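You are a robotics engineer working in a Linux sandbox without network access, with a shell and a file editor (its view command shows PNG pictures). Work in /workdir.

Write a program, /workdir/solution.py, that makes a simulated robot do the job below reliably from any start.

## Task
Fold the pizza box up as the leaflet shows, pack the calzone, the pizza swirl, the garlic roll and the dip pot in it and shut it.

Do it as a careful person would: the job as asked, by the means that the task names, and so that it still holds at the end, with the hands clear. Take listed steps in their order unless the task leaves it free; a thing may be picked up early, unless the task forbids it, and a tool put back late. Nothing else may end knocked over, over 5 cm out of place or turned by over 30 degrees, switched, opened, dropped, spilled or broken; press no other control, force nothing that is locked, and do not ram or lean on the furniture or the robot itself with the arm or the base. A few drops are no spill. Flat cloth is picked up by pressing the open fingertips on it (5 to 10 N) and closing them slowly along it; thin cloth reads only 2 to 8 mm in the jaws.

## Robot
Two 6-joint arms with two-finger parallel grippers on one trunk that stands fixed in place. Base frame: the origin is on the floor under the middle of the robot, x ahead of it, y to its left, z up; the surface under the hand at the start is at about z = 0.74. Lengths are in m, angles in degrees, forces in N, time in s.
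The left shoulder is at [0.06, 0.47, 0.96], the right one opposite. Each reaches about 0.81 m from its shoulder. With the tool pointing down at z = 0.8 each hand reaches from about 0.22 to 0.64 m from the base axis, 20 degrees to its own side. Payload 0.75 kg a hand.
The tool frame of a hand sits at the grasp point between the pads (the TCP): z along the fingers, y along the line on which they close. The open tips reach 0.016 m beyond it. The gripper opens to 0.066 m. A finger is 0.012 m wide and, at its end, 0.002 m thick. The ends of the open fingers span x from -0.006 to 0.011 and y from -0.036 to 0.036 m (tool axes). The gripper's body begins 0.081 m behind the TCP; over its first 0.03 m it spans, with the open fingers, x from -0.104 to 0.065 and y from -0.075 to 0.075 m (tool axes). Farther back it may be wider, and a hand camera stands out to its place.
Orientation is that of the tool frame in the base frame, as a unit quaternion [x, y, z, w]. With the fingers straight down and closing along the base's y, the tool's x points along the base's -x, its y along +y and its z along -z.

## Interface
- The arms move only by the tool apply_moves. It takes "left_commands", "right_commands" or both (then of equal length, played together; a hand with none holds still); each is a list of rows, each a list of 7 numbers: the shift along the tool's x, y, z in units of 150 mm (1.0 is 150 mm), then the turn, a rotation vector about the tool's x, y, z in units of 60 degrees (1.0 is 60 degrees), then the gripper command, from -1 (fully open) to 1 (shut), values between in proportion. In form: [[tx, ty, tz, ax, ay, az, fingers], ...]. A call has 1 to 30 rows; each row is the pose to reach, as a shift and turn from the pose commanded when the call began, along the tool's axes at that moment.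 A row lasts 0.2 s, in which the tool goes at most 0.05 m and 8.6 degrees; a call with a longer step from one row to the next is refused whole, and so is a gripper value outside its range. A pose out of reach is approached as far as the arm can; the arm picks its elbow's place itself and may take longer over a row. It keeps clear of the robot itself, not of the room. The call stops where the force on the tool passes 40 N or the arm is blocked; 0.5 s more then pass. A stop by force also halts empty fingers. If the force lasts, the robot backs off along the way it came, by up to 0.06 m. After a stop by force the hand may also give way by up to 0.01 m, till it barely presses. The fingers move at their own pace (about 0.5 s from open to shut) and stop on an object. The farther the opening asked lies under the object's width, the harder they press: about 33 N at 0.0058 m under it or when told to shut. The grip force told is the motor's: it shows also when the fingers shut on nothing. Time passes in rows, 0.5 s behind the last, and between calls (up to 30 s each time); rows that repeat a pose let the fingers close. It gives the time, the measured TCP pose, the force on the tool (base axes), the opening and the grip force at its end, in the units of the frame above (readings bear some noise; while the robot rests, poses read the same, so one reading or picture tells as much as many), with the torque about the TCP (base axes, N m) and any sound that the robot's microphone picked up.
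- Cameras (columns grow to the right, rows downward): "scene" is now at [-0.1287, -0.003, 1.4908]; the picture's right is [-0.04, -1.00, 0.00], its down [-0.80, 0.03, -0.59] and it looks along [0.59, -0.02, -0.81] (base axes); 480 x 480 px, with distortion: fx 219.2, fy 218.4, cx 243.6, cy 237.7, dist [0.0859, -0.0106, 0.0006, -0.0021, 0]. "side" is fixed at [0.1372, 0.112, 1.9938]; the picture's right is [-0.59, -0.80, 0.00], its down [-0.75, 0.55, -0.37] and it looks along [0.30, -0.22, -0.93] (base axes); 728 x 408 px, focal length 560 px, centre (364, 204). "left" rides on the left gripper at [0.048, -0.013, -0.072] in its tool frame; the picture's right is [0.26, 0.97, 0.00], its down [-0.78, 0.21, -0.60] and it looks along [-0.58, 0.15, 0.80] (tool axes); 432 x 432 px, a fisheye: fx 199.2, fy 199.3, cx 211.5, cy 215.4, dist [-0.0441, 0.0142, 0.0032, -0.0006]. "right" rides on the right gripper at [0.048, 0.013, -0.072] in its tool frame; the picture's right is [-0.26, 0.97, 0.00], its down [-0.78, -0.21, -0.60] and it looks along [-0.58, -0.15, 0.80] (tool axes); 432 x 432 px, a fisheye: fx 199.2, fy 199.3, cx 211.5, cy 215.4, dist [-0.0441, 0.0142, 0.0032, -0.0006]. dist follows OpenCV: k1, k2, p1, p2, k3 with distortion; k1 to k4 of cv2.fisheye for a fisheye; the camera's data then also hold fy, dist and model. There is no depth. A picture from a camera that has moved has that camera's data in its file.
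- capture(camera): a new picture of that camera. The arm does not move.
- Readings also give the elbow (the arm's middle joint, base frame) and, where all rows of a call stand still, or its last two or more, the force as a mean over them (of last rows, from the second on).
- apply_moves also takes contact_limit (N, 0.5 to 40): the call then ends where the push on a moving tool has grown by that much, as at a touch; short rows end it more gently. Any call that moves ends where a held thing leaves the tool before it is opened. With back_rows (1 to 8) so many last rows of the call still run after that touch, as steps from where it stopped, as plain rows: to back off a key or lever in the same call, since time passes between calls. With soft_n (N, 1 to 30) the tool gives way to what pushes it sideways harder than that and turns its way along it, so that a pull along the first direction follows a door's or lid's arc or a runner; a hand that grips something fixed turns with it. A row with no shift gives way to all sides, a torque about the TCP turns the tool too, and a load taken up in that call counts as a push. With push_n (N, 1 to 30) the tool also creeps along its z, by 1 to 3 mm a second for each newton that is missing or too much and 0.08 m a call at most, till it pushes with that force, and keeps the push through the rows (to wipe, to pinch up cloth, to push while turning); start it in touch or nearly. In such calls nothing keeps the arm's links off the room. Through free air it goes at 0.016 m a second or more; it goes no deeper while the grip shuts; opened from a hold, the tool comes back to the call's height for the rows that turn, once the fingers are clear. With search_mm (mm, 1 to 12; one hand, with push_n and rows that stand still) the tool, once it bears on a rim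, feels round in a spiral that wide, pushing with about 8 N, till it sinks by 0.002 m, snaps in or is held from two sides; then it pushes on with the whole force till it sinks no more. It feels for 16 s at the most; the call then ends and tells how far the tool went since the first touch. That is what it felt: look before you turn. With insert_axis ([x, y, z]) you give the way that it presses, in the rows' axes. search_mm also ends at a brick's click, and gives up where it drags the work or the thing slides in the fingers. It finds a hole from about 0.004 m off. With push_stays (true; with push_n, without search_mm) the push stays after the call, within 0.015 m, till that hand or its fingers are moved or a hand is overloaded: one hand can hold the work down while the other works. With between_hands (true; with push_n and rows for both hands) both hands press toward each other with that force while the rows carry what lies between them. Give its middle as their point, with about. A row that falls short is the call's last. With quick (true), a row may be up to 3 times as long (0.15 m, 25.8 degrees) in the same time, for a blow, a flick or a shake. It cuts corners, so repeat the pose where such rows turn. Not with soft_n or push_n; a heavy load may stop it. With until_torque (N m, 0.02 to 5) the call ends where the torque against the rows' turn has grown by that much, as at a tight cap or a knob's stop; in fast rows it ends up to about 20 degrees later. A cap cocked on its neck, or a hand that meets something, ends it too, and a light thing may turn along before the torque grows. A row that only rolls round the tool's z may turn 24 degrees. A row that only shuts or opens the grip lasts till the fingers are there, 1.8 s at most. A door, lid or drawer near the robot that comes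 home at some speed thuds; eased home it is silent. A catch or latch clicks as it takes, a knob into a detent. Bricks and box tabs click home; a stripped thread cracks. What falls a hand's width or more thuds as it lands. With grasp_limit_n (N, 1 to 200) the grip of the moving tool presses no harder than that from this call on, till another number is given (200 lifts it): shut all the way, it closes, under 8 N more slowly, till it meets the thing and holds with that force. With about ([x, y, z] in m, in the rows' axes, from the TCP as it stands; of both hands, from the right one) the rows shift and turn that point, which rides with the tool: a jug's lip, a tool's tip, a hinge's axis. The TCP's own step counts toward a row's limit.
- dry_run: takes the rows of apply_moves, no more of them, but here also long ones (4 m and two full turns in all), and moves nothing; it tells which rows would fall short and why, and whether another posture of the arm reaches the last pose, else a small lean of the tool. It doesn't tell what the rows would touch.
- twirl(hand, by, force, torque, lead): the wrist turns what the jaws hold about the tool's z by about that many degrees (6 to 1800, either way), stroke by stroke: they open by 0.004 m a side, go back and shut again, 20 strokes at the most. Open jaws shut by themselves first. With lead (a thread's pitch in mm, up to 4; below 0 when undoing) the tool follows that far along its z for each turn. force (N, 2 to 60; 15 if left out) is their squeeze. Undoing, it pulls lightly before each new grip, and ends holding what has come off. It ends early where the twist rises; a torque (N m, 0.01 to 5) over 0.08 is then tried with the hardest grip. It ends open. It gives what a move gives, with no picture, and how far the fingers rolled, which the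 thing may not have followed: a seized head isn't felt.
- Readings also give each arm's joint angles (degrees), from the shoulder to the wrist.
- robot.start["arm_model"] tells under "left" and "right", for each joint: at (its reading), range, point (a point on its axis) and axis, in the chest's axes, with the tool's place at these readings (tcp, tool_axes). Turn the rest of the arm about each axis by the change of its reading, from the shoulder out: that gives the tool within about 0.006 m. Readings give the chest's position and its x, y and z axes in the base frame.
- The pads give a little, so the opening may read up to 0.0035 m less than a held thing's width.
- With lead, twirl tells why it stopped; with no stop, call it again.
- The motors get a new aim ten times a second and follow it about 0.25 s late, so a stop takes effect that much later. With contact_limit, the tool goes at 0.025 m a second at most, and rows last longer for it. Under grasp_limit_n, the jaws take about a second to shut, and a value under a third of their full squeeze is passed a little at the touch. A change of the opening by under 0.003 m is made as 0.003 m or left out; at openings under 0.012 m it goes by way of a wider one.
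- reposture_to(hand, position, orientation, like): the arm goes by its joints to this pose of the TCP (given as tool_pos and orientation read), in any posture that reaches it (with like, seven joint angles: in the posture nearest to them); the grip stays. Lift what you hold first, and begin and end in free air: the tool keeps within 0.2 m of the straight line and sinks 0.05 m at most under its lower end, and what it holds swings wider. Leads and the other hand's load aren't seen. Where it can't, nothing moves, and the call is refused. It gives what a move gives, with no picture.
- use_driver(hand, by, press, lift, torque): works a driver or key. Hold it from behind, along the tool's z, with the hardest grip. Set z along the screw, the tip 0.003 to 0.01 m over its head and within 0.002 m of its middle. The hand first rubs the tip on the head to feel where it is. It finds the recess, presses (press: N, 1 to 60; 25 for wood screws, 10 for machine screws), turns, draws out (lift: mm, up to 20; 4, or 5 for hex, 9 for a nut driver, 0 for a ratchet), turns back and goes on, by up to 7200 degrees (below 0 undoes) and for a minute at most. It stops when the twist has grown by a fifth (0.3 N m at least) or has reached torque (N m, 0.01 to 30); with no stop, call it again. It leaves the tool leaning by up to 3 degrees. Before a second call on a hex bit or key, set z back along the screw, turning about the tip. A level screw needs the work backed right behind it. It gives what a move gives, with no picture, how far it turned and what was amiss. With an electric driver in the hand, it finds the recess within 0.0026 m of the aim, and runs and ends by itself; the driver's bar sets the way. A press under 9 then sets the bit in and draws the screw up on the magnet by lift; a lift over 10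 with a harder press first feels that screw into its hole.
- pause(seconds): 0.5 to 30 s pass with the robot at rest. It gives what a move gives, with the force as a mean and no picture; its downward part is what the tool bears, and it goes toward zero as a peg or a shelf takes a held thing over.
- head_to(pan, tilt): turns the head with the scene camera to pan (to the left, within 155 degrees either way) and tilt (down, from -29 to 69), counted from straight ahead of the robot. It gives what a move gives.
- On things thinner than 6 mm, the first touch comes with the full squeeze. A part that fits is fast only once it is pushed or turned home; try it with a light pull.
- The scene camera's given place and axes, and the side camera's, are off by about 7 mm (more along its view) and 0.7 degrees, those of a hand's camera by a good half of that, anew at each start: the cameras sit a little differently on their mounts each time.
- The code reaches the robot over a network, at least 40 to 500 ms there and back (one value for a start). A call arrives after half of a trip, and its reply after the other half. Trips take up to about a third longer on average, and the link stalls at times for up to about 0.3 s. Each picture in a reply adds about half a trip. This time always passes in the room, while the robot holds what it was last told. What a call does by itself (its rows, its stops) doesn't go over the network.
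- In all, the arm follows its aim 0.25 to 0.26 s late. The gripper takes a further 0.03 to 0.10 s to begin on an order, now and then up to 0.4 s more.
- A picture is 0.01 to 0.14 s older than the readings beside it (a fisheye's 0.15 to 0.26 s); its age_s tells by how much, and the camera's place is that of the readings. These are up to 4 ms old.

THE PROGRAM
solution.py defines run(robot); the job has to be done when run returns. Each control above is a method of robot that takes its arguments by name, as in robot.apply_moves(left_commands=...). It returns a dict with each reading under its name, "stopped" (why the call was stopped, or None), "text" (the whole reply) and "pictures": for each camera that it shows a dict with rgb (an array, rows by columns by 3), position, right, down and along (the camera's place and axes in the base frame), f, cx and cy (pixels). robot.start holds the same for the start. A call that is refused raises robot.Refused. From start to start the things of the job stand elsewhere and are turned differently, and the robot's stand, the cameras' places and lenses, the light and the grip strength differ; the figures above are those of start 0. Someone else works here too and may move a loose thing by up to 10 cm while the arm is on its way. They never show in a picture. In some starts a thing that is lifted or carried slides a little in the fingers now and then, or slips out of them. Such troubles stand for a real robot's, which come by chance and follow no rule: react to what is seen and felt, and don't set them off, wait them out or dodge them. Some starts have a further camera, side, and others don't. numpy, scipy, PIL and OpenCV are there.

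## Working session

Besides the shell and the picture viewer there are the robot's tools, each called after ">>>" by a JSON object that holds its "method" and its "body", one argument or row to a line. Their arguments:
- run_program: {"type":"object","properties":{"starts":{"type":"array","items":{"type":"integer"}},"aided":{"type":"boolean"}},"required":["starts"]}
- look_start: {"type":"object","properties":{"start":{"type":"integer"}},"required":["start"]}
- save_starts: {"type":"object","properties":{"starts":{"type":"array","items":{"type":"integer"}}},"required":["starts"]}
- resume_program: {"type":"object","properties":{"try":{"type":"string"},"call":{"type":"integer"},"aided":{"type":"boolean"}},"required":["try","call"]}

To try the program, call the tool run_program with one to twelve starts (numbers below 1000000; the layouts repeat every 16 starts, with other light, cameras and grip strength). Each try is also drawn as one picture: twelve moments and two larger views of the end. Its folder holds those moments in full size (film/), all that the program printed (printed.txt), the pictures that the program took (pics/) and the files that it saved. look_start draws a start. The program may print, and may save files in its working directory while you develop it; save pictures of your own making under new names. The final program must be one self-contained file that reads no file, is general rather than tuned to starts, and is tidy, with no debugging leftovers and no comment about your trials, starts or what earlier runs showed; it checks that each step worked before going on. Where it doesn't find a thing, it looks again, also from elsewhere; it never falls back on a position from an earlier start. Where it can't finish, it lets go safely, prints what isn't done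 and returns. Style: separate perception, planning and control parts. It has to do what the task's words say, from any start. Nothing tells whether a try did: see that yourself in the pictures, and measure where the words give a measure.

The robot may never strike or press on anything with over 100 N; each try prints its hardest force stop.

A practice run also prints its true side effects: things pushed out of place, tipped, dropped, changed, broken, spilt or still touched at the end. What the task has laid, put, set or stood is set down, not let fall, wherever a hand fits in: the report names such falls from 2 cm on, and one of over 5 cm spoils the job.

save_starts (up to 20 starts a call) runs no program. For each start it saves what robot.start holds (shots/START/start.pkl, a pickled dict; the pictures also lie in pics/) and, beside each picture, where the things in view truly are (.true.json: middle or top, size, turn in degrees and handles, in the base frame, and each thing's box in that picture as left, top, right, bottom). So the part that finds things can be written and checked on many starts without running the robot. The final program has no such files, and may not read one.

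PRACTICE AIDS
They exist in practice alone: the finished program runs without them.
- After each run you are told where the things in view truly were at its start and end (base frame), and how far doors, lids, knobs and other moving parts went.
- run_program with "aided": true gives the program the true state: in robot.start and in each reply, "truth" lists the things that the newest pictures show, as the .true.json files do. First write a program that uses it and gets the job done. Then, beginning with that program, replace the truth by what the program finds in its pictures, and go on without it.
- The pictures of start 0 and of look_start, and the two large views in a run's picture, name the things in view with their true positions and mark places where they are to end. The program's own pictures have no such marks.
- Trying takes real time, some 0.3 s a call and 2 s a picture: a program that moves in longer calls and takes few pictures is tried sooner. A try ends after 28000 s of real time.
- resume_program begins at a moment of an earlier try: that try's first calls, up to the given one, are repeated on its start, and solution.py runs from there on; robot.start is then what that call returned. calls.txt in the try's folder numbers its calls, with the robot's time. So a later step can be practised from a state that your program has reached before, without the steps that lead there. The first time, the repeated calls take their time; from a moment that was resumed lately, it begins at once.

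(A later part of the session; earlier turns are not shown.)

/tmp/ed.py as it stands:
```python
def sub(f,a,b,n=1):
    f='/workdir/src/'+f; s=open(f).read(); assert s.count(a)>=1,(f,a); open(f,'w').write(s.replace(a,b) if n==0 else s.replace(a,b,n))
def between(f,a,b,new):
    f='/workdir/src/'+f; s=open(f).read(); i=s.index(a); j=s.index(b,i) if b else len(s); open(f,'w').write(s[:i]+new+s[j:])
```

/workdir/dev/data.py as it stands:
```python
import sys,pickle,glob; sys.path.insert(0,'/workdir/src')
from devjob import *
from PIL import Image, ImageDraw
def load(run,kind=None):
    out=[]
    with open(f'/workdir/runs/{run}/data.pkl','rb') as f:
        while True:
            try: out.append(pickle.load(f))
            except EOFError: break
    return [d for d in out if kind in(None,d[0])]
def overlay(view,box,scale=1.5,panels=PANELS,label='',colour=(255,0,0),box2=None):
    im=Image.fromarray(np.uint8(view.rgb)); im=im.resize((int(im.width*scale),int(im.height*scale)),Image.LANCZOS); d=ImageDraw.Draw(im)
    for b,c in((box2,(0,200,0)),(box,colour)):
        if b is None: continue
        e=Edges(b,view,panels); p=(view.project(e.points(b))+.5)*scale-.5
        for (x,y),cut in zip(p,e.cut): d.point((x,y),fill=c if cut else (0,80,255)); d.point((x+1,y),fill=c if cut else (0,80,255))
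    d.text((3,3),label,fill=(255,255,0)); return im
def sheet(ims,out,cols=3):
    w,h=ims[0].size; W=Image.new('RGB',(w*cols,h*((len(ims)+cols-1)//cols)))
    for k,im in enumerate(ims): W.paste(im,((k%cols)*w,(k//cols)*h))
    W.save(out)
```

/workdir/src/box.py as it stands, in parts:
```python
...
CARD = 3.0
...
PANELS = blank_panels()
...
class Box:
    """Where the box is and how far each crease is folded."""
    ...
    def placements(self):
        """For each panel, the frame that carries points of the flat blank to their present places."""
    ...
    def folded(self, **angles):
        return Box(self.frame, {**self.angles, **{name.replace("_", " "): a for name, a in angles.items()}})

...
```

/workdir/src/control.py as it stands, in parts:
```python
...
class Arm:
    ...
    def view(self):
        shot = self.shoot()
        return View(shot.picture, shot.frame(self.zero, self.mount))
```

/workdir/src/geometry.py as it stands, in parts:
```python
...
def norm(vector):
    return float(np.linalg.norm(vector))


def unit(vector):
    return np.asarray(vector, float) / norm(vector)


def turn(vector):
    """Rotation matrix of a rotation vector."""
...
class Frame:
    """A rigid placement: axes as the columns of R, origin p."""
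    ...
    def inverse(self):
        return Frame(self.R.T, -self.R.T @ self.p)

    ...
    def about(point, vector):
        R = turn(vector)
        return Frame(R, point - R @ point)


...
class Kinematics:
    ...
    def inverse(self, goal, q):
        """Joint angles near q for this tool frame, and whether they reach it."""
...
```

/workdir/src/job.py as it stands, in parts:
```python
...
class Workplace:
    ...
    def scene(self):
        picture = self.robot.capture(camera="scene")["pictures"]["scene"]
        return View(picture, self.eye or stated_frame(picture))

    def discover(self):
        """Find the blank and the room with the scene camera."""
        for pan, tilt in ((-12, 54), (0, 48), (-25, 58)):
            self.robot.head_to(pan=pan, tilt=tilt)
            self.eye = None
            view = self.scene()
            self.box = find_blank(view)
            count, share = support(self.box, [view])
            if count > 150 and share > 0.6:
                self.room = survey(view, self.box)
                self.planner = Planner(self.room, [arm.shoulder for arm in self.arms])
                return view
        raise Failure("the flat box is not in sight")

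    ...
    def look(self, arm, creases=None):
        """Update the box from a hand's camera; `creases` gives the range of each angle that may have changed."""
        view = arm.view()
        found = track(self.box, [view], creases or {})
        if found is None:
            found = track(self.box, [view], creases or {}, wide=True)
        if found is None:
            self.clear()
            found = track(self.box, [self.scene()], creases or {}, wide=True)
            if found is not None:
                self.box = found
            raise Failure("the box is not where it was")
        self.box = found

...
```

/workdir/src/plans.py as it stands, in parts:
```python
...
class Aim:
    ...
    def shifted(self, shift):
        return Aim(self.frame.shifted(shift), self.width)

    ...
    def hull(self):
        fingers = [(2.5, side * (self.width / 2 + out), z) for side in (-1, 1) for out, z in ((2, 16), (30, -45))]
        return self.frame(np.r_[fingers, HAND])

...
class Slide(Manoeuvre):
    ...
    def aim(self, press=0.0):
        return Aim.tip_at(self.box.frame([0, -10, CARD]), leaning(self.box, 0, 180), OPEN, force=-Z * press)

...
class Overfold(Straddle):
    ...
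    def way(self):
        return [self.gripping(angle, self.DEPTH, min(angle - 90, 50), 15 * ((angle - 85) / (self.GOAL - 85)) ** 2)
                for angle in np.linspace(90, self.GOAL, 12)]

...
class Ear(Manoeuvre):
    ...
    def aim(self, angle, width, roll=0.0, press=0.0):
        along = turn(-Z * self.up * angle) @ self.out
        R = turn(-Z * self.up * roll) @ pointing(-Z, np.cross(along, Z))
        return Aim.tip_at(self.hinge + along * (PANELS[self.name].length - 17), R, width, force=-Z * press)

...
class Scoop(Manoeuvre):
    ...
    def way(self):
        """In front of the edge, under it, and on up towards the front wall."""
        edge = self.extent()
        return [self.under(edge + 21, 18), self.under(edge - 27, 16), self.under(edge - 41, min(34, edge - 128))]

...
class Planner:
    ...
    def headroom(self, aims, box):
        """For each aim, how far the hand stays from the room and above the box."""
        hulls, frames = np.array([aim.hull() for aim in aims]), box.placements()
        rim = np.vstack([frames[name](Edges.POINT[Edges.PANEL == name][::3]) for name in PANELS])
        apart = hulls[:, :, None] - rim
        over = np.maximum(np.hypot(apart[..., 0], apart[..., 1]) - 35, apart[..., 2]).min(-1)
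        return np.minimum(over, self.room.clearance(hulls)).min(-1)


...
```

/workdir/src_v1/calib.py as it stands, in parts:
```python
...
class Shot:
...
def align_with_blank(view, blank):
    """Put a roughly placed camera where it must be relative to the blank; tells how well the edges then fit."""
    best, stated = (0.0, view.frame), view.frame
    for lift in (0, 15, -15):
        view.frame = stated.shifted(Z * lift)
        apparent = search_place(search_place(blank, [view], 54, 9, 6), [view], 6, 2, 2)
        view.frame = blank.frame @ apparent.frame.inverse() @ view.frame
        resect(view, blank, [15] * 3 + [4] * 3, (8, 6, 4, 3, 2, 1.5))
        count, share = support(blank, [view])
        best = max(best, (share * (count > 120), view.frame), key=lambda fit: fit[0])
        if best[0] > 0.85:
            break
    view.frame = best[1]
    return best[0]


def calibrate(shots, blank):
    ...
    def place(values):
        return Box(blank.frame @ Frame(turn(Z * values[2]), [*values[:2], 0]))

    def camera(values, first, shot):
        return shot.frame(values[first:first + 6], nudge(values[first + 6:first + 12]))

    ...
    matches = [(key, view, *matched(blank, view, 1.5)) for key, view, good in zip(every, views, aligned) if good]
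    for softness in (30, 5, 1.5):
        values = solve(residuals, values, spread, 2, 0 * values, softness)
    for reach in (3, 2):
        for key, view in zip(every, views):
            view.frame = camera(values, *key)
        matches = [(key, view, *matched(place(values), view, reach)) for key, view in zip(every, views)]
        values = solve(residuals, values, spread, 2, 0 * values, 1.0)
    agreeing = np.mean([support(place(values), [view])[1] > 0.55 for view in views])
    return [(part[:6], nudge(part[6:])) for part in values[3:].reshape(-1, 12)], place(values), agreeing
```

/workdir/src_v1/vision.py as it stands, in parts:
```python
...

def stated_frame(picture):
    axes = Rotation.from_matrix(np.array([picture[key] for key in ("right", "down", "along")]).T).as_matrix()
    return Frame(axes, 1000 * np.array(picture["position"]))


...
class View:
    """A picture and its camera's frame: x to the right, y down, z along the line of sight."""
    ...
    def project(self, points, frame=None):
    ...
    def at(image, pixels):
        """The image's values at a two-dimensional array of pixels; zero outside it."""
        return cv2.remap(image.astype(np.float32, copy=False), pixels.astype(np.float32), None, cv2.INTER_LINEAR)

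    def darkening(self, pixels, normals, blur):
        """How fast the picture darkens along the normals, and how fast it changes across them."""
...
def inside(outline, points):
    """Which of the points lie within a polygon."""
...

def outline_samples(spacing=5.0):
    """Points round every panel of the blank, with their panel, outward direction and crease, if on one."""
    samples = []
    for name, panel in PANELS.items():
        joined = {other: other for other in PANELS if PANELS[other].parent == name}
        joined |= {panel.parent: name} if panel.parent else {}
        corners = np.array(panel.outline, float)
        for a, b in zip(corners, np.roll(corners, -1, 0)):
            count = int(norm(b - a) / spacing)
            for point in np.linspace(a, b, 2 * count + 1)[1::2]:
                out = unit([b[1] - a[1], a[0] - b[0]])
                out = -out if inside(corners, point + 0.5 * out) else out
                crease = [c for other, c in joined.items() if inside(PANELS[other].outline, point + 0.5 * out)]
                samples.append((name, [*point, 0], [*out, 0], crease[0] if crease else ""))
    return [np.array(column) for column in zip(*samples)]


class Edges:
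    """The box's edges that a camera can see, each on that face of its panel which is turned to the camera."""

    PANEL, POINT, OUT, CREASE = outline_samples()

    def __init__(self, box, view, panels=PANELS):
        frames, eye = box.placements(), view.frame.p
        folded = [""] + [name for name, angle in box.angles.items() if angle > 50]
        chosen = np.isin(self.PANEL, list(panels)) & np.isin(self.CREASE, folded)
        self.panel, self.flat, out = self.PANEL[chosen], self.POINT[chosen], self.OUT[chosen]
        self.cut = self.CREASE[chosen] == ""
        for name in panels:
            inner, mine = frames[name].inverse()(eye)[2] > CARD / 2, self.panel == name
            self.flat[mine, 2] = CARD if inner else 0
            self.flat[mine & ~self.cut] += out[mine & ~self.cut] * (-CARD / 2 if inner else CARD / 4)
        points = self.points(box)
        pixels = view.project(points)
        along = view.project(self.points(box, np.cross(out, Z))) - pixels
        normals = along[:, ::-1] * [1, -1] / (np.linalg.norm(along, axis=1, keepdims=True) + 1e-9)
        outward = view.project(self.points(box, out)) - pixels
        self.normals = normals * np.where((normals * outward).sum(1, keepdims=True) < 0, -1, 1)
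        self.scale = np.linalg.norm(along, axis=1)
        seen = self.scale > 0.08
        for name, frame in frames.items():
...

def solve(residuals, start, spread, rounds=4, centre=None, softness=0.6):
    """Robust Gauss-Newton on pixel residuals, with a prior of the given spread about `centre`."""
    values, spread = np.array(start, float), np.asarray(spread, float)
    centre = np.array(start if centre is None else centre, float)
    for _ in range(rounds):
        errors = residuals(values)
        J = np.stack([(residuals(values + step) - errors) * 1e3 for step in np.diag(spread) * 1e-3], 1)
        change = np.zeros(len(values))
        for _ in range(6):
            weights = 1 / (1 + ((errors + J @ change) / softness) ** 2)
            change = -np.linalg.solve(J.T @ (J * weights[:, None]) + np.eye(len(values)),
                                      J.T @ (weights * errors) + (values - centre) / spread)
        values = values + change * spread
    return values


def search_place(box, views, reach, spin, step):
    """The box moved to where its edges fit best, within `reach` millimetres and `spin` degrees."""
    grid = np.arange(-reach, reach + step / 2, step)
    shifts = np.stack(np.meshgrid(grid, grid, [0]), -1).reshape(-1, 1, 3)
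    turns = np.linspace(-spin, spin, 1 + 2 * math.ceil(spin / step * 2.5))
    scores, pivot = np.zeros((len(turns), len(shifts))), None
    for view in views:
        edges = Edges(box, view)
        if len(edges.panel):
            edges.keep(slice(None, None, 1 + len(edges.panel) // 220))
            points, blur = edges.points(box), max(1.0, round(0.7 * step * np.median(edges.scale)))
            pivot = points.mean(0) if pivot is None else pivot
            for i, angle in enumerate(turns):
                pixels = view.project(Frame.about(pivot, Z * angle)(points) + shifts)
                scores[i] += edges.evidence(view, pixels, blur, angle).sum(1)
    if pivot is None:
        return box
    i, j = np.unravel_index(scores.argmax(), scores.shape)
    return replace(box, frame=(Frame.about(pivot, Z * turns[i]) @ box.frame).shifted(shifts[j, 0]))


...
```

View /tmp/m.png

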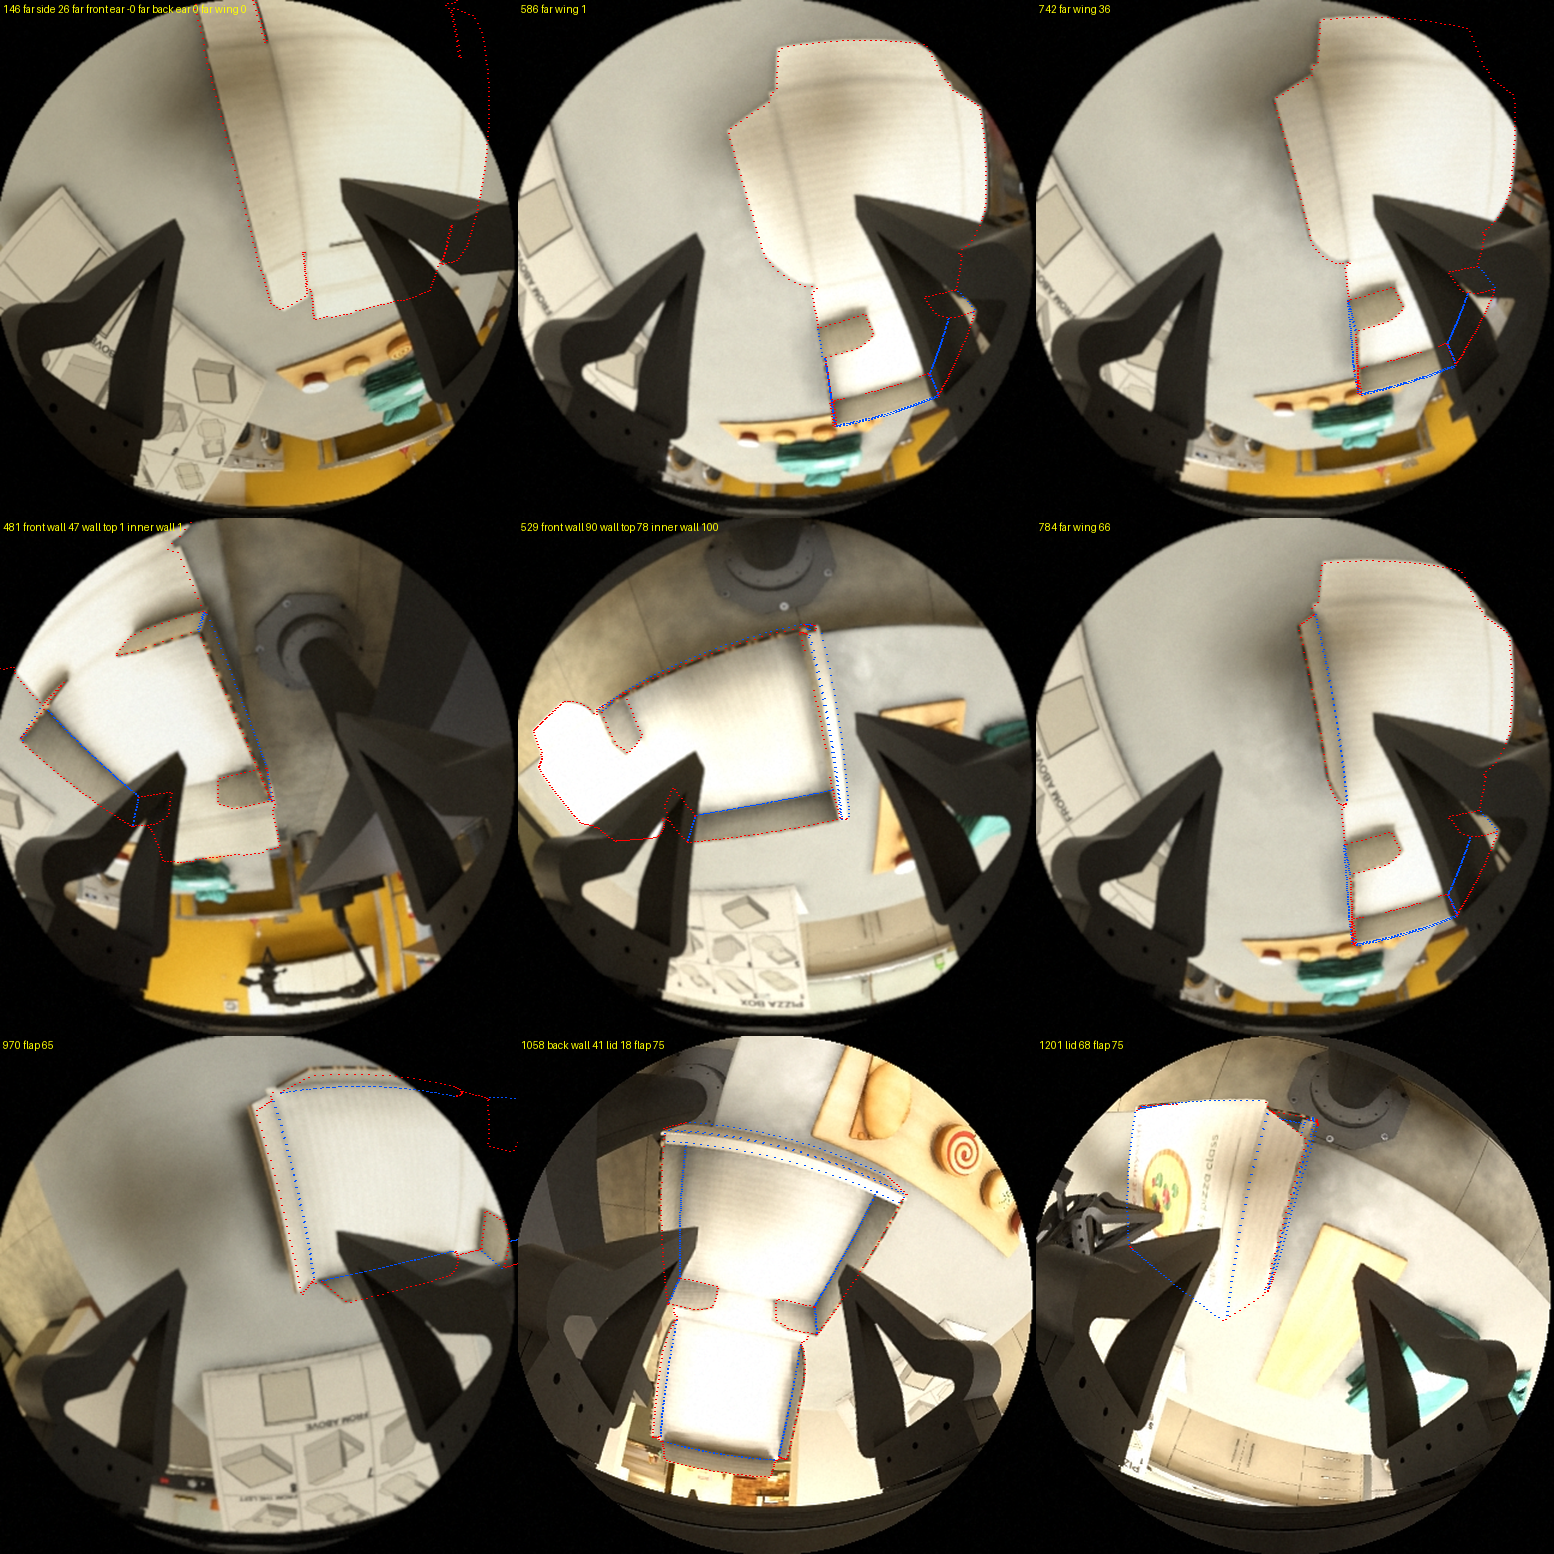

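```bash
cd /workdir; cp src/vision.py /tmp/vision_old.py; python - <<'E'
import sys; sys.path.insert(0,'/tmp')
from ed import *
between('vision.py','def outline_samples','def solve(','''def outline_samples(spacing=5.0):
    """Points round every panel of the blank: its number, the point, the outward direction and the crease, if on one."""
    samples = []
    for number, (name, panel) in enumerate(PANELS.items()):
        joined = {other: other for other in PANELS if PANELS[other].parent == name}
        joined |= {panel.parent: name} if panel.parent else {}
        corners = np.array(panel.outline, float)
        for a, b in zip(corners, np.roll(corners, -1, 0)):
            count = int(norm(b - a) / spacing)
            for point in np.linspace(a, b, 2 * count + 1)[1::2]:
                out = unit([b[1] - a[1], a[0] - b[0]])
                out = -out if inside(corners, point + 0.5 * out) else out
                crease = [c for other, c in joined.items() if inside(PANELS[other].outline, point + 0.5 * out)]
                samples.append((number, [*point, 0], [*out, 0], crease[0] if crease else ""))
    return [np.array(column) for column in zip(*samples)]


def placed(box, panels, flat):
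    """Where points of the flat blank are now, each on the panel with the given number."""
    frames = box.placements().values()
    R, p = np.array([frame.R for frame in frames]), np.array([frame.p for frame in frames])
    return np.einsum("nij,nj->ni", R[panels], flat) + p[panels]


class Edges:
    """The box's edges that a camera can see.

    Each lies on that face of its panel which is turned to the camera. The card's cut shows as a dark strip,
    which on a raised panel gives a second edge. `signed` edges darken along their normals, the others may go either way.
    """

    PANEL, POINT, OUT, CREASE = outline_samples()

    def __init__(self, box, view):
        frames = box.placements()
        chosen = np.isin(self.CREASE, [""] + [name for name, angle in box.angles.items() if angle > 50])
        panel, flat, out, cut = self.PANEL[chosen], self.POINT[chosen], self.OUT[chosen], self.CREASE[chosen] == ""
        eyes = np.array([frame.inverse()(view.frame.p) for frame in frames.values()])
        raised = np.array([frame.R[2, 2] < 0.9 for frame in frames.values()])[panel]
        inner = eyes[panel, 2] > CARD / 2
        flat[:, 2] = CARD * inner
        flat -= out * (CARD / 2 * (inner & ~cut))[:, None]
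        sight = eyes[panel] - flat
        strip = (cut | ~inner) & ((sight * out).sum(1) > 0.3 * np.linalg.norm(sight, axis=1))
        darker = np.where(strip[:, None], np.outer(1 - 2 * inner, Z), out)
        second = np.flatnonzero(strip & raised & cut)
        self.panel, self.flat = np.r_[panel, panel[second]], np.r_[flat, flat[second] + CARD * darker[second]]
        self.signed = np.r_[strip | cut & ~raised, np.zeros(len(second), bool)]
        out, darker = np.r_[out, out[second]], np.r_[darker, -darker[second]]
        points = self.points(box)
        pixels = view.project(points)
        along, inward = (view.project(self.points(box, way)) - pixels for way in (np.cross(out, Z), darker))
        self.scale = np.linalg.norm(along, axis=1)
        normals = along[:, ::-1] * [1, -1] / (self.scale[:, None] + 1e-9)
        self.normals = normals * np.where((normals * inward).sum(1, keepdims=True) < 0, -1, 1)
        seen = self.scale > 0.08
        for number, (name, frame) in enumerate(frames.items()):
            start, ends = eyes[number] - Z * CARD / 2, (points - frame.p) @ frame.R - Z * CARD / 2
            behind = np.flatnonzero((start[2] * ends[:, 2] < 0) & (self.panel != number))
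            share = start[2] / (start[2] - ends[behind, 2:])
            seen[behind] &= ~inside(PANELS[name].outline, start + share * (ends[behind] - start))
        self.keep(seen)

    def keep(self, chosen):
        for key in ("panel", "flat", "signed", "normals", "scale"):
            setattr(self, key, getattr(self, key)[chosen])
        return self

    def points(self, box, offset=0.0):
        return placed(box, self.panel, self.flat + offset)

    def evidence(self, view, pixels, blur, spin=0.0):
        """How far the picture speaks for or against each edge at these pixels (one row per guess)."""
        along, across = view.darkening(pixels, self.normals @ turn(Z * spin)[:2, :2], blur)
        strength = np.maximum(np.where(self.signed, along, 0.7 * np.abs(along)) - across, 0)
        return strength / (strength + 0.03) - DOUBT * view.at(view.usable, pixels)

    def match(self, view, pixels, reach):
        """Where each edge is found within `reach` pixels, and whether it is found at all."""
        offsets = np.arange(-reach - 0.5, reach + 0.6, 0.5)
        rows = pixels[None] + offsets[:, None, None] * self.normals
        along, across = view.darkening(rows, self.normals, 0.8)
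        strength = np.where(self.signed, along, np.abs(along))
        peaks = (strength[1:-1] >= strength[:-2]) & (strength[1:-1] > strength[2:]) & (strength > across)[1:-1]
        merit = peaks * np.minimum(strength[1:-1], 0.08) * np.exp(-(offsets[1:-1, None] / reach) ** 2)
        best, column = 1 + merit.argmax(0), np.arange(len(pixels))
        before, peak, after = (strength[best + i, column] for i in (-1, 0, 1))
        shift = offsets[best] + 0.25 * (before - after) / np.minimum(before - 2 * peak + after, -1e-9)
        found = (merit.max(0) > 0) & (peak > 0.012)
        return pixels + np.where(found, shift, 0)[:, None] * self.normals, found


''')
sub('vision.py','def stated_frame','DOUBT = 0.2\n\n\ndef stated_frame')
between('vision.py','def search_place',None,'''def search_place(box, view, reach, spin, step):
    """The box moved to where its edges fit best, within `reach` millimetres and `spin` degrees."""
    edges = Edges(box, view)
    if not len(edges.panel):
        return box
    edges.keep(slice(None, None, 1 + len(edges.panel) // 300))
    points, blur = edges.points(box), max(1.0, round(0.7 * step * np.median(edges.scale)))
    pivot, grid = np.average(points, 0, edges.scale ** 2), np.arange(-reach, reach + step / 2, step)
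    shifts = np.stack(np.meshgrid(grid, grid, [0]), -1).reshape(-1, 1, 3)
    turns = np.linspace(-spin, spin, 1 + 2 * math.ceil(spin / step * 2.5))
    scores = np.array([edges.evidence(view, view.project(Frame.about(pivot, Z * angle)(points) + shifts), blur, angle).sum(1)
                       for angle in turns])
    i, j = np.unravel_index(scores.argmax(), scores.shape)
    return replace(box, frame=(Frame.about(pivot, Z * turns[i]) @ box.frame).shifted(shifts[j, 0]))


def merit(box, view, blur=1.0):
    """How well a box explains a picture."""
    edges = Edges(box, view)
    return edges.evidence(view, view.project(edges.points(box))[None], blur).sum() if len(edges.panel) else 0.0


def refine(box, view, creases=(), reaches=(4, 2.5, 1.5)):
    """The box with its place and the named creases fitted to the edges nearby."""
    def changed(values):
        angles = {name: box.angles[name] + value for name, value in zip(creases, values[3:])}
        return Box(box.frame @ Frame(turn(Z * values[2]), [*values[:2], 0]), {**box.angles, **angles})

    values = np.zeros(3 + len(creases))
    for reach in reaches:
        edges, found = matched(changed(values), view, reach)
        values = solve(lambda v: ((view.project(edges.points(changed(v))) - found) * edges.normals).sum(1),
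                       values, [10, 10, 3] + [2] * len(creases), 2, 0 * values, reach / 3)
    return changed(values)


def matched(box, view, reach):
    """The box's edges that are found in a view, and the pixels where they are."""
    edges = Edges(box, view)
    if not len(edges.panel):
        return edges, np.zeros((0, 2))
    pixels, found = edges.match(view, view.project(edges.points(box)), reach)
    return edges.keep(found), pixels[found]


def support(box, view):
    """How many points of the box's edges are in sight, and the share of them that the picture confirms."""
    edges = Edges(box, view)
    if not len(edges.panel):
        return 0, 0.0
    pixels = view.project(edges.points(box))
    hits = edges.match(view, pixels, 1.5)[1][view.at(view.usable, pixels[None])[0] > 0.99]
    return len(hits), hits.sum() / max(len(hits), 1)


def find_blank(view):
    """The flat blank, wherever it lies in front of the robot."""
    guesses = [search_place(Box(Frame(turn(Z * yaw), [380, -170, TABLE])), view, 220, 15, 10) for yaw in (-30, 0, 30)]
    fits = [refine(search_place(guess, view, 12, 4, 3), view, reaches=(2.5, 1.5)) for guess in guesses]
    return max(fits, key=lambda box: np.prod(support(box, view)))


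def scan(box, view, name, span, step, blur):
    """The box with one crease at the angle within a span that fits best; a change has to earn its keep."""
    guesses = [box] + [box.folded(**{name: angle}) for angle in np.arange(span[0], span[1] + 1, step)]
    return max(guesses, key=lambda guess: merit(guess, view, blur) - 0.03 * abs(guess.angles[name] - box.angles[name]))


def track(box, view, creases, wide=False):
    """The box as a picture shows it, or None. `creases` holds the span of each angle that may have changed."""
    seeds = [box]
    for name, span in list(creases.items())[:1]:
        seeds += [box.folded(**{name: angle}) for angle in np.arange(span[0], span[1] + 1, 12)]
    if wide:
        seeds = [search_place(seed, view, 120, 24, 8) for seed in seeds[::2]]
    seeds = [search_place(seed, view, *((12, 4, 3) if wide else (32, 6, 4))) for seed in seeds]
    fits = []
    for guess in sorted(seeds, key=lambda seed: -merit(seed, view, 2.0))[:3]:
        for name, span in creases.items():
            guess = scan(guess, view, name, span, 4, 2.0)
        fits.append(refine(guess, view, list(creases)))
    best = max(fits, key=lambda fit: merit(fit, view))
    for name, span in creases.items():
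        best = scan(best, view, name, span, 2, 1.0)
    best = refine(best, view, list(creases), (2, 1.5))
    count, share = support(best, view)
    return best if count > 50 and share > 0.1 else None
''')
for a,b in (('search_place(search_place(blank, [view], 54, 9, 6), [view], 6, 2, 2)','search_place(search_place(blank, view, 54, 9, 6), view, 6, 2, 2)'),('support(blank, [view])','support(blank, view)'),('support(place(values), [view])','support(place(values), view)')): sub('calib.py',a,b)
sub('job.py','support(self.box, [view])','support(self.box, view)')
sub('job.py','track(self.box, [view],','track(self.box, view,',0); sub('job.py','track(self.box, [self.scene()],','track(self.box, self.scene(),')
between('plans.py','        hulls, frames = np.array','        apart =','''        hulls, rim = np.array([aim.hull() for aim in aims]), placed(box, Edges.PANEL[::3], Edges.POINT[::3])
''')
E
sed -i 's/e=Edges(b,view,panels)/e=Edges(b,view)/; s/zip(p,e.cut)/zip(p,e.signed)/' dev/data.py
cat > dev/evaltrack.py <<'E'
import os; os.environ['OMP_NUM_THREADS']=os.environ['OPENBLAS_NUM_THREADS']='1'
import sys; sys.path.insert(0,'/workdir/dev')
from data import *
from multiprocessing import Pool
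cv2.setNumThreads(1)
def one(x):
    run,d=x; _,call,arm,pic,fr,prior,cr,t=d[:8]; v=View(pic,fr); t0=time.time()
    b=track(prior,v,cr); dt=time.time()-t0
    if b is None: return run,call,None,dt
    foot=t.frame.inverse()(fr.p); foot=np.array([np.clip(foot[0],-90,90),np.clip(foot[1],-330,100),0])
    e=b.frame(foot)-t.frame(foot)
    return run,call,dict(box=b,e=e[:2],yaw=b.yaw-t.yaw,ang={n:(b.angles[n],t.angles[n]) for n in cr},sup=support(b,v),m=merit(b,v),mt=merit(refine(t,v,list(cr),(2,1.5)),v),arm=arm),dt
if __name__=='__main__':
    runs=sys.argv[1:]; X=[(r,d) for r in runs for d in load(r,'look')]
    with Pool(2) as p: out=p.map(one,X,1)
    pickle.dump(out,open('/tmp/track.pkl','wb')); E=[]; A=[]; nb=0
    for run,call,r,dt in out:
        if r is None: print(run,call,'None'); continue
        E.append([*r['e'],r['yaw'],r['sup'][1]]); da={n:a-t for n,(a,t) in r['ang'].items()}; A+=list(da.values())
        off={n:r['ang'][n] for n,v in da.items() if abs(v)>(12 if n in('wall top','inner wall') or 'ear' in n else 6)}
        if norm(r['e'])>3.5 or abs(r['yaw'])>1.2 or off:
            nb+=1
            if nb<30: print(run,call,r['arm'][0],r['e'],'yaw %.1f'%r['yaw'],' '.join('%s %.0f/%.0f'%(n,*v) for n,v in off.items()),'sup %d %.2f'%r['sup'],'m %.0f/%.0f'%(r['m'],r['mt']))
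    E=np.array(E); print(len(out),'bad',nb,'median',np.median(E,0).round(2).tolist(),'p90',np.percentile(np.abs(E),90,0).round(2).tolist(),'share min %.2f p5 %.2f'%(E[:,3].min(),np.percentile(E[:,3],5)),'angles p50/p90',np.percentile(np.abs(A),[50,90]),'t %.1f'%np.mean([o[3] for o in out]))
E
time python dev/evaltrack.py 052_start0 052_start9 052_start10 056_start0 059_start0
```

```text
052_start0 97 r [-1.2 -2.2] yaw -0.4 far back ear -12/0 sup 134 0.87 m 50/48
052_start0 160 r [-1.9 -3.5] yaw -0.5  sup 176 0.75 m 53/49
052_start0 190 r [-3.2 -1.6] yaw -0.3  sup 145 0.95 m 46/46
052_start0 216 r [-0.8 -1.2] yaw -0.2 far front ear 3/-13 sup 222 0.89 m 90/73
052_start0 304 r [-3.  -2.5] yaw -0.4  sup 313 0.86 m 88/72
052_start0 320 r [-2.9 -2.7] yaw -0.4  sup 228 0.83 m 82/82
052_start0 344 r [-1.2 -4. ] yaw 0.1  sup 132 0.85 m 36/31
052_start0 380 r [-0.6 -5. ] yaw -0.1  sup 367 0.87 m 111/111
052_start0 425 r [-0.2 -3.6] yaw -0.8  sup 268 0.88 m 105/105
052_start0 480 r [-1.6 -0.7] yaw -0.4 front wall 57/44 wall top 85/53 inner wall 98/39 sup 240 0.75 m 80/82
052_start0 512 r [-1.5 -1.5] yaw 0.1 front wall 56/45 wall top 80/53 inner wall 98/34 sup 259 0.79 m 87/89
052_start0 542 r [-1.8 -1. ] yaw -0.1 front wall 58/48 wall top 81/53 inner wall 98/30 sup 267 0.79 m 87/87
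052_start0 578 r [-1.8 -0.1] yaw -0.5 front wall 57/47 wall top 82/53 inner wall 98/30 sup 259 0.74 m 91/87
052_start0 611 r [-1.4 -0.7] yaw -0.3 front wall 56/42 wall top 86/53 inner wall 98/30 sup 251 0.73 m 82/79
052_start0 628 r [-1.8 -6.4] yaw 0.0  sup 314 0.65 m 75/96
052_start0 663 r [-1.3 -1.1] yaw -0.2 front wall 52/41 wall top 7/53 inner wall 95/30 sup 279 0.73 m 90/84
052_start0 681 r [-1.5 -1.7] yaw 0.2 front wall 71/42 wall top 11/53 inner wall 51/30 sup 320 0.79 m 99/94
052_start0 714 r [-1.  -1.2] yaw -0.1 front wall 59/42 wall top 82/53 inner wall 98/30 sup 253 0.73 m 77/77
052_start9 71 r [-0.7  2. ] yaw 0.4 far back ear -20/0 sup 149 0.96 m 68/68
052_start9 95 r [-1.4  1.6] yaw 0.3 far back ear -14/0 sup 144 0.99 m 68/68
052_start9 124 r [0.1 1.1] yaw 0.3 far side 25/16 sup 129 0.91 m 49/58
052_start10 72 r [-1.1 -4. ] yaw -0.7  sup 191 1.00 m 108/108
052_start10 80 r [-2.7 -5.1] yaw -0.8 far wing 8/0 sup 193 1.00 m 108/108
052_start10 99 r [-2.4 -5.8] yaw -0.7  sup 172 1.00 m 96/95
052_start10 121 r [-2.5 -4.7] yaw -0.9 far side 20/6 sup 147 0.95 m 80/83
052_start10 149 r [-0.4 -5.3] yaw -0.5 far side 28/22 sup 128 0.94 m 62/67
052_start10 172 r [-2.9 -4.8] yaw -0.8  sup 185 0.97 m 91/54
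052_start10 190 r [35.  -3.5] yaw -1.2 far side 95/44 sup 208 0.74 m 66/47
052_start10 193 r [-2.7 -2.6] yaw -1.1  sup 149 0.99 m 70/69
128 bad 64 median [-1.38, -2.1, -0.11, 0.76] p90 [3.01, 5.04, 0.77, 0.94] share min 0.51 p5 0.65 angles p50/p90 [ 2.1 28.7] t 0.8
real	0m55.973s
user	1m47.377s
sys	0m3.291s
```

```bash
cd /workdir; cat > dev/showtrack.py <<'E'
import sys; sys.path.insert(0,'/workdir/dev')
from data import *
out={(r,c):x for r,c,x,_ in pickle.load(open('/tmp/track.pkl','rb'))}; ims=[]
for a in sys.argv[1:]:
    r,c=a.split(':'); r=glob.glob('/workdir/runs/'+r.replace('_','_start'))[0].split('/')[-1]; d=[d for d in load(r,'look') if d[1]==int(c)][0]; x=out.get((r,int(c)))
    ims.append(overlay(View(d[3],d[4]),x['box'] if x else d[5],1.5,label=a,box2=d[7]))
sheet(ims,'/tmp/m.png',min(3,len(ims)) if len(ims)!=4 else 2)
E
python dev/showtrack.py 052_0:480 052_10:190 052_9:124 052_10:121
```

```text
(no output)
```

View /tmp/m.png

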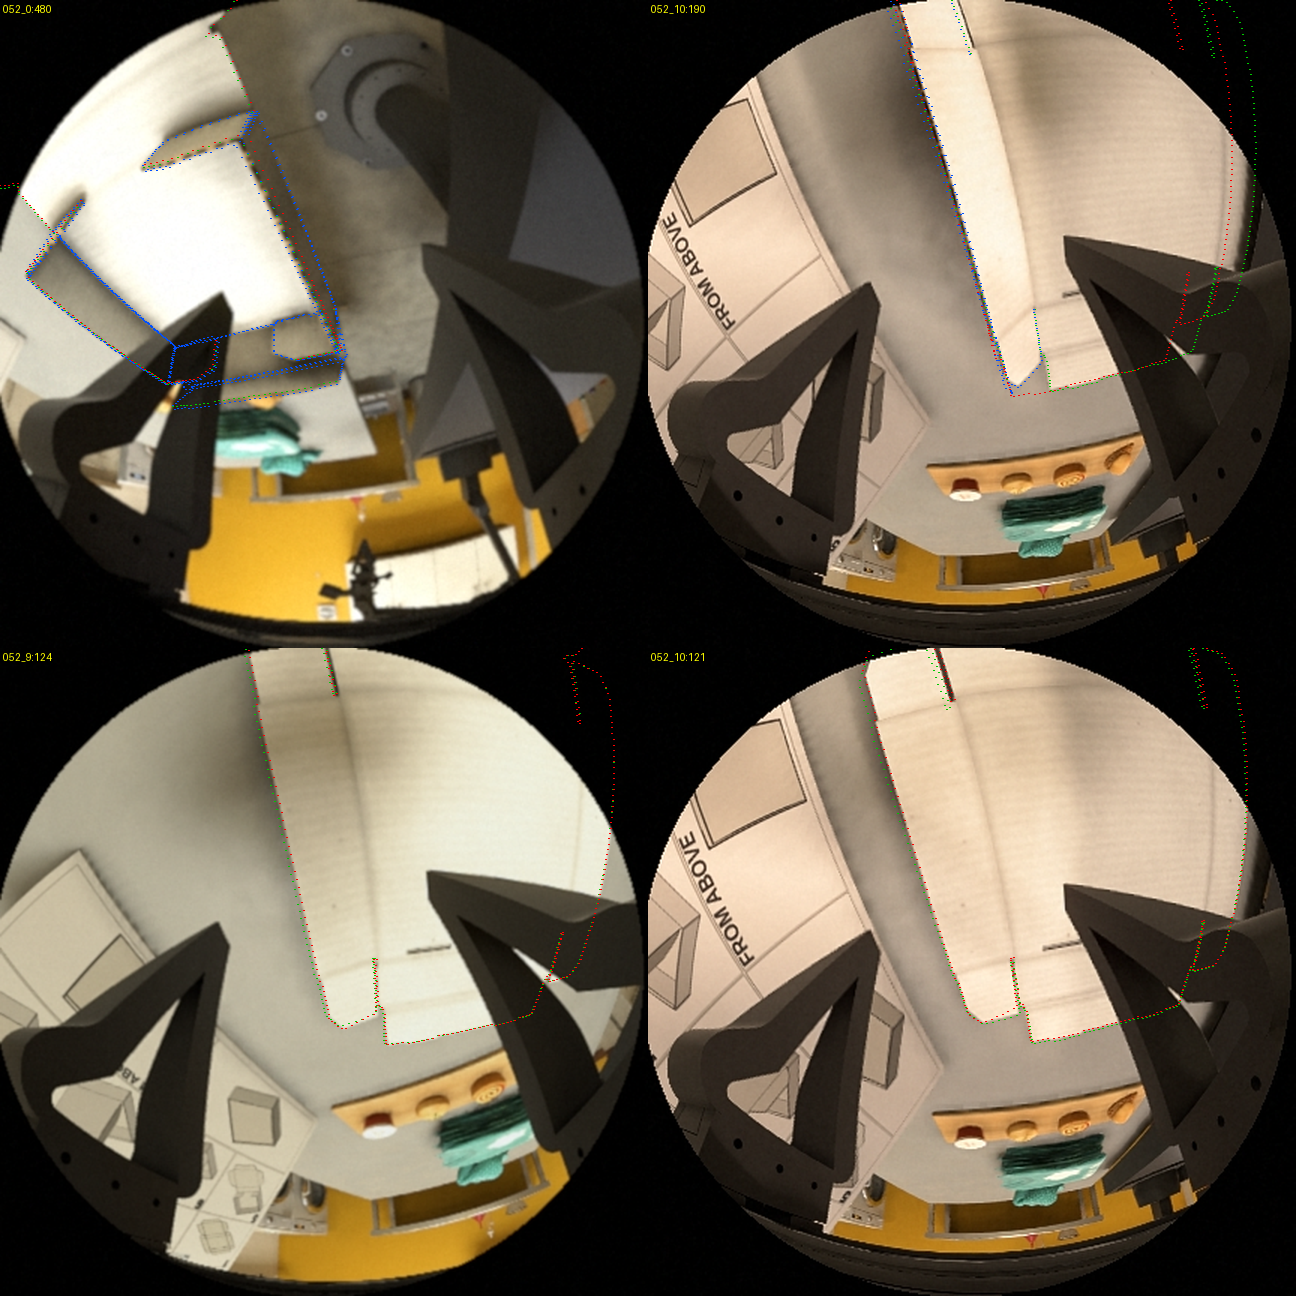

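```bash
cd /workdir; python - <<'E'
import sys,pickle; sys.path.insert(0,'/workdir/dev')
from data import *
out=pickle.load(open('/tmp/track.pkl','rb'))
for run,call,r,dt in out:
    if run[:3]=='059' or run[:3]=='056' and call%2: print(run[:3],call,r['arm'][0],r['e'],'%.1f'%r['yaw'],' '.join('%.0f/%.0f'%v for n,v in r['ang'].items()),'s%d %.2f'%r['sup'],'m %.0f/%.0f'%(r['m'],r['mt']))
E
```

```text
056 445 r [-2.8 -1.9] -0.1 -0/0 -0/-0 -0/0 s331 0.79 m 107/107
056 481 r [-2.7 -1.4] -0.3 45/46 0/1 0/1 s304 0.78 m 91/96
056 493 l [-1.6 -4.2] 0.7  s472 0.54 m 70/80
056 533 r [-1.9 -1.1] -0.0 4/52 -0/58 -0/56 s284 0.74 m 88/110
056 547 l [ 0.6 -1.3] -1.2  s435 0.51 m 59/25
056 587 r [-1.2 -0.8] -0.1 97/90 59/78 101/101 s296 0.81 m 105/79
056 609 r [-0.8 -2.4] 0.1 -2/0 s399 0.72 m 76/78
056 627 r [ 0.1 -2.4] 0.3 -2/1 s399 0.72 m 83/83
056 647 r [-1.1 -2.4] 0.1 -2/1 s400 0.72 m 79/79
056 665 r [-0.8 -2.5] 0.0 -2/1 s403 0.71 m 74/74
056 739 r [-1.3 -0.4] -0.1  s277 0.78 m 86/88
056 755 r [ 0.4 -2.1] 0.1 64/64 s508 0.75 m 107/108
056 775 r [-1.7 -0.9] -0.3  s306 0.77 m 99/96
056 791 r [-4.5 -1.3] -0.5 -1/0 s625 0.77 m 144/145
056 885 r [-2.4 -1.9] -0.1 90/89 s611 0.74 m 126/126
056 917 r [-0.8 -3.7] 0.1 23/21 s205 0.87 m 69/41
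056 967 r [-1.3 -0.3] -0.4  s301 0.72 m 91/89
056 983 r [-0.7 -3.6] 0.1 67/64 s327 0.84 m 83/66
059 445 r [-2.5 -4.4] 0.1 0/0 -0/-0 -0/0 s348 0.70 m 88/108
059 458 l [-1.3 -0.1] -0.6  s384 0.89 m 117/118
059 481 r [-2.6 -1.2] -0.4 100/47 -0/1 1/1 s324 0.74 m 93/90
059 493 l [-1.6 -3.7] 0.3  s483 0.54 m 65/57
059 529 r [-0.6 -4.9] -0.4 95/90 88/78 100/100 s486 0.80 m 178/111
059 538 r [-1.3 -2.1] 0.2 -1/0 s399 0.74 m 75/94
059 553 r [-0.2 -1.6] 0.3 -1/1 s400 0.75 m 73/78
059 569 r [-0.2 -1.6] 0.3 -1/1 s403 0.74 m 75/94
059 586 r [ 0.3 -1.5] 0.3 -0/1 s404 0.74 m 73/79
059 605 r [-0.3 -2.8] 0.3 -0/1 s400 0.75 m 71/75
059 620 r [-0.2 -2.2] 0.3 -0/1 s399 0.76 m 71/74
059 636 r [ 0.5 -1.6] 0.4 -1/1 s403 0.76 m 77/94
059 650 r [-0.7 -1.9] 0.3 -0/1 s403 0.74 m 75/81
059 667 r [ 0.4 -9.7] 0.7 29/0 s417 0.65 m 70/86
059 692 r [  0.4 -10.3] 0.5 30/10 s398 0.65 m 71/80
059 716 r [-2.1 -3. ] 0.0 29/28 s395 0.76 m 76/68
059 742 r [ 3.3 -5.7] 1.4 45/36 s398 0.66 m 64/69
059 745 r [-1.5  0.5] -0.2  s286 0.74 m 87/90
059 761 r [-0.2 -2.2] 0.4 37/36 s431 0.74 m 82/91
059 784 r [-1.8 -2.6] 0.0 65/66 s484 0.76 m 97/91
059 801 r [-2.2 -2.1] 0.0 88/90 s489 0.76 m 112/110
059 804 r [-1.7 -0.2] -0.0  s287 0.74 m 89/93
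059 820 r [-3.3 -2.2] -0.2 -0/0 s631 0.77 m 145/145
059 849 r [-2. -2.] -0.1 28/27 s595 0.78 m 141/141
059 873 r [-3.5 -1.7] -0.2 66/63 s646 0.75 m 121/119
059 890 r [-2.3 -2. ] -0.0 87/88 s612 0.75 m 129/128
059 893 r [-1.9 -2.2] -0.1 5/0 s228 0.88 m 73/40
059 922 r [-0.9 -3.7] 0.1 25/22 s221 0.89 m 75/54
059 946 r [-2. -3.] -0.0 38/36 s227 0.84 m 83/76
059 970 r [ -2.8 -16.5] -0.8 88/65 s270 0.60 m 75/44
059 973 r [-1.4 -0.2] -0.1  s312 0.73 m 87/90
059 989 r [-2.2 -3.2] -0.2 71/65 s326 0.80 m 76/67
059 992 r [-2.   0.3] -0.4  s297 0.73 m 85/88
059 1008 l [-6.9 -4.1] 0.6  s669 0.79 m 144/116
059 1016 r [-3.2 -2. ] -0.3 68/65 s316 0.78 m 66/65
059 1041 r [-2.1 -1.7] 0.1  s367 0.71 m 88/89
059 1058 l [-0.4 -0.9] -0.8 33/41 18/18 120/75 s796 0.71 m 189/194
059 1084 l [  0.1 -10.8] -0.9 33/40 18/18 121/75 s824 0.67 m 188/191
059 1111 l [ 0.1 -1.9] -0.8 32/40 20/18 120/75 s829 0.71 m 188/185
059 1138 l [-0.8 -9.5] 0.0 42/39 14/18 119/75 s833 0.70 m 188/194
059 1166 r [-1.4 -0.9] -0.0  s244 0.71 m 85/83
059 1183 l [-0.8 -0.8] -0.3 40/39 17/17 74/75 s723 0.73 m 196/197
059 1201 l [-1.5 -1.1] 0.3 68/68 73/75 s325 0.72 m 51/52
059 1239 l [ 3.1 -3.7] -0.1 93/92 s381 0.62 m 113/140
```

```bash
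cd /workdir; cat > /tmp/e2.py <<'E'
import sys; sys.path.insert(0,'/workdir/dev')
from data import *
from collections import defaultdict
names=list(PANELS); R=defaultdict(list)
for run in('052_start0','059_start0'):
  for d in load(run,'look')[::2]:
    v=View(d[3],d[4]); b=d[7]
    b=refine(search_place(b,v,6,1,1),v,(),(2,1.5))
    e=Edges(b,v); p=v.project(e.points(b)); ok=v.at(v.usable,p[None])[0]>.99; e.keep(ok); p=p[ok]
    offs=np.arange(-4,4.1,1.0); al,ac=v.darkening(p[None]+offs[:,None,None]*e.normals,e.normals,.8)
    fr=b.placements()
    for i in range(len(p)):
        n=names[e.panel[i]]; k=np.argmin(np.linalg.norm(Edges.POINT[:,:2]-e.flat[i,:2],axis=1)+1000*(Edges.PANEL!=e.panel[i]))
        f=fr[n]; eye=f.inverse()(v.frame.p); inner=eye[2]>1.5; s=eye-e.flat[i]; strip=s@Edges.OUT[k]/norm(s)
        key=('cut' if Edges.CREASE[k]=='' else 'fold-in' if inner else 'fold-out','raised' if f.R[2,2]<.9 else 'flat','strip' if strip>.3 else 'thin' if strip>0 else 'none','2nd' if (e.flat[i,2]>1)!=inner else '')
        if e.scale[i]>.6: R[key].append(al[:,i])
np.set_printoptions(precision=0,suppress=True,linewidth=200)
for k in sorted(R): a=np.array(R[k]); print('%-34s'%' '.join(k),'%5d'%len(a),(1000*np.median(a,0)),(1000*np.median(np.abs(a),0)))
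E
python /tmp/e2.py
```

```text
cut flat none                       1273 [ 1.  7. 27. 57. 71. 50. 17. -2. -6.] [ 3.  7. 27. 57. 71. 50. 18.  7.  7.]
cut flat strip                        81 [  0.   1.  30. 103. 177.  69. -52. -58. -31.] [  3.   3.  30. 103. 177.  74.  72.  59.  31.]
cut flat thin                        215 [  3.  10.  32.  60.  65.  39.   3. -18. -15.] [ 4. 11. 32. 61. 69. 52. 19. 22. 18.]
cut raised none                      827 [ 14.  11.   6.  -2. -23. -35. -37. -30. -22.] [16. 15. 16. 33. 47. 49. 41. 31. 23.]
cut raised strip                    1715 [ -3.  -0.   6.  11.   7. -31. -49. -33. -15.] [ 6.  6. 13. 34. 63. 72. 57. 36. 19.]
cut raised strip 2nd                1706 [  2.   7.  24.  53.  73.  52.   3. -15.  -6.] [ 4.  8. 25. 55. 78. 68. 38. 24. 11.]
cut raised thin                      187 [-1.  2.  8. 19. 29. 20. -0. -6. -5.] [ 4.  7. 19. 39. 48. 44. 17. 10.  7.]
cut raised thin 2nd                    3 [  9.  14.  23.   9. -34. -61. -46. -16.   1.] [ 9. 14. 23. 15. 34. 61. 46. 16.  4.]
fold-in flat none                    760 [ 38.  45.  63. 102. 118.  71.   4. -28. -32.] [ 38.  45.  63. 102. 118.  72.  15.  29.  33.]
fold-in flat thin                     96 [ 20.  30.  50.  59.  19.  -1. -28. -36. -19.] [20. 30. 50. 59. 34. 51. 29. 40. 24.]
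fold-in raised none                  947 [ 31.  28.   1. -52. -97. -79. -55. -44. -38.] [ 32.  28.  17.  65. 112.  91.  56.  44.  38.]
fold-in raised strip                   4 [ 35.  50.  31. -14. -33. -23. -11. -15. -27.] [35. 50. 31. 14. 33. 23. 11. 15. 27.]
fold-in raised thin                   31 [  39.   34.   13.  -32. -100. -134.  -90.  -57.  -24.] [ 39.  34.  26.  43. 100. 134.  90.  57.  26.]
fold-out raised none                 475 [ 1.  5.  2.  1. -4. -6. -2. -3. -3.] [22. 19. 20. 44. 50. 31. 16.  9.  7.]
fold-out raised strip                301 [  2.  -5. -18. -18. -38. -62. -31. -11.  -4.] [11. 15. 23. 24. 49. 73. 45. 21. 13.]
fold-out raised thin                  94 [-0.  1.  5. 21. 61. 89. 63. 28. 27.] [ 3.  3.  6. 21. 61. 89. 63. 29. 28.]
```

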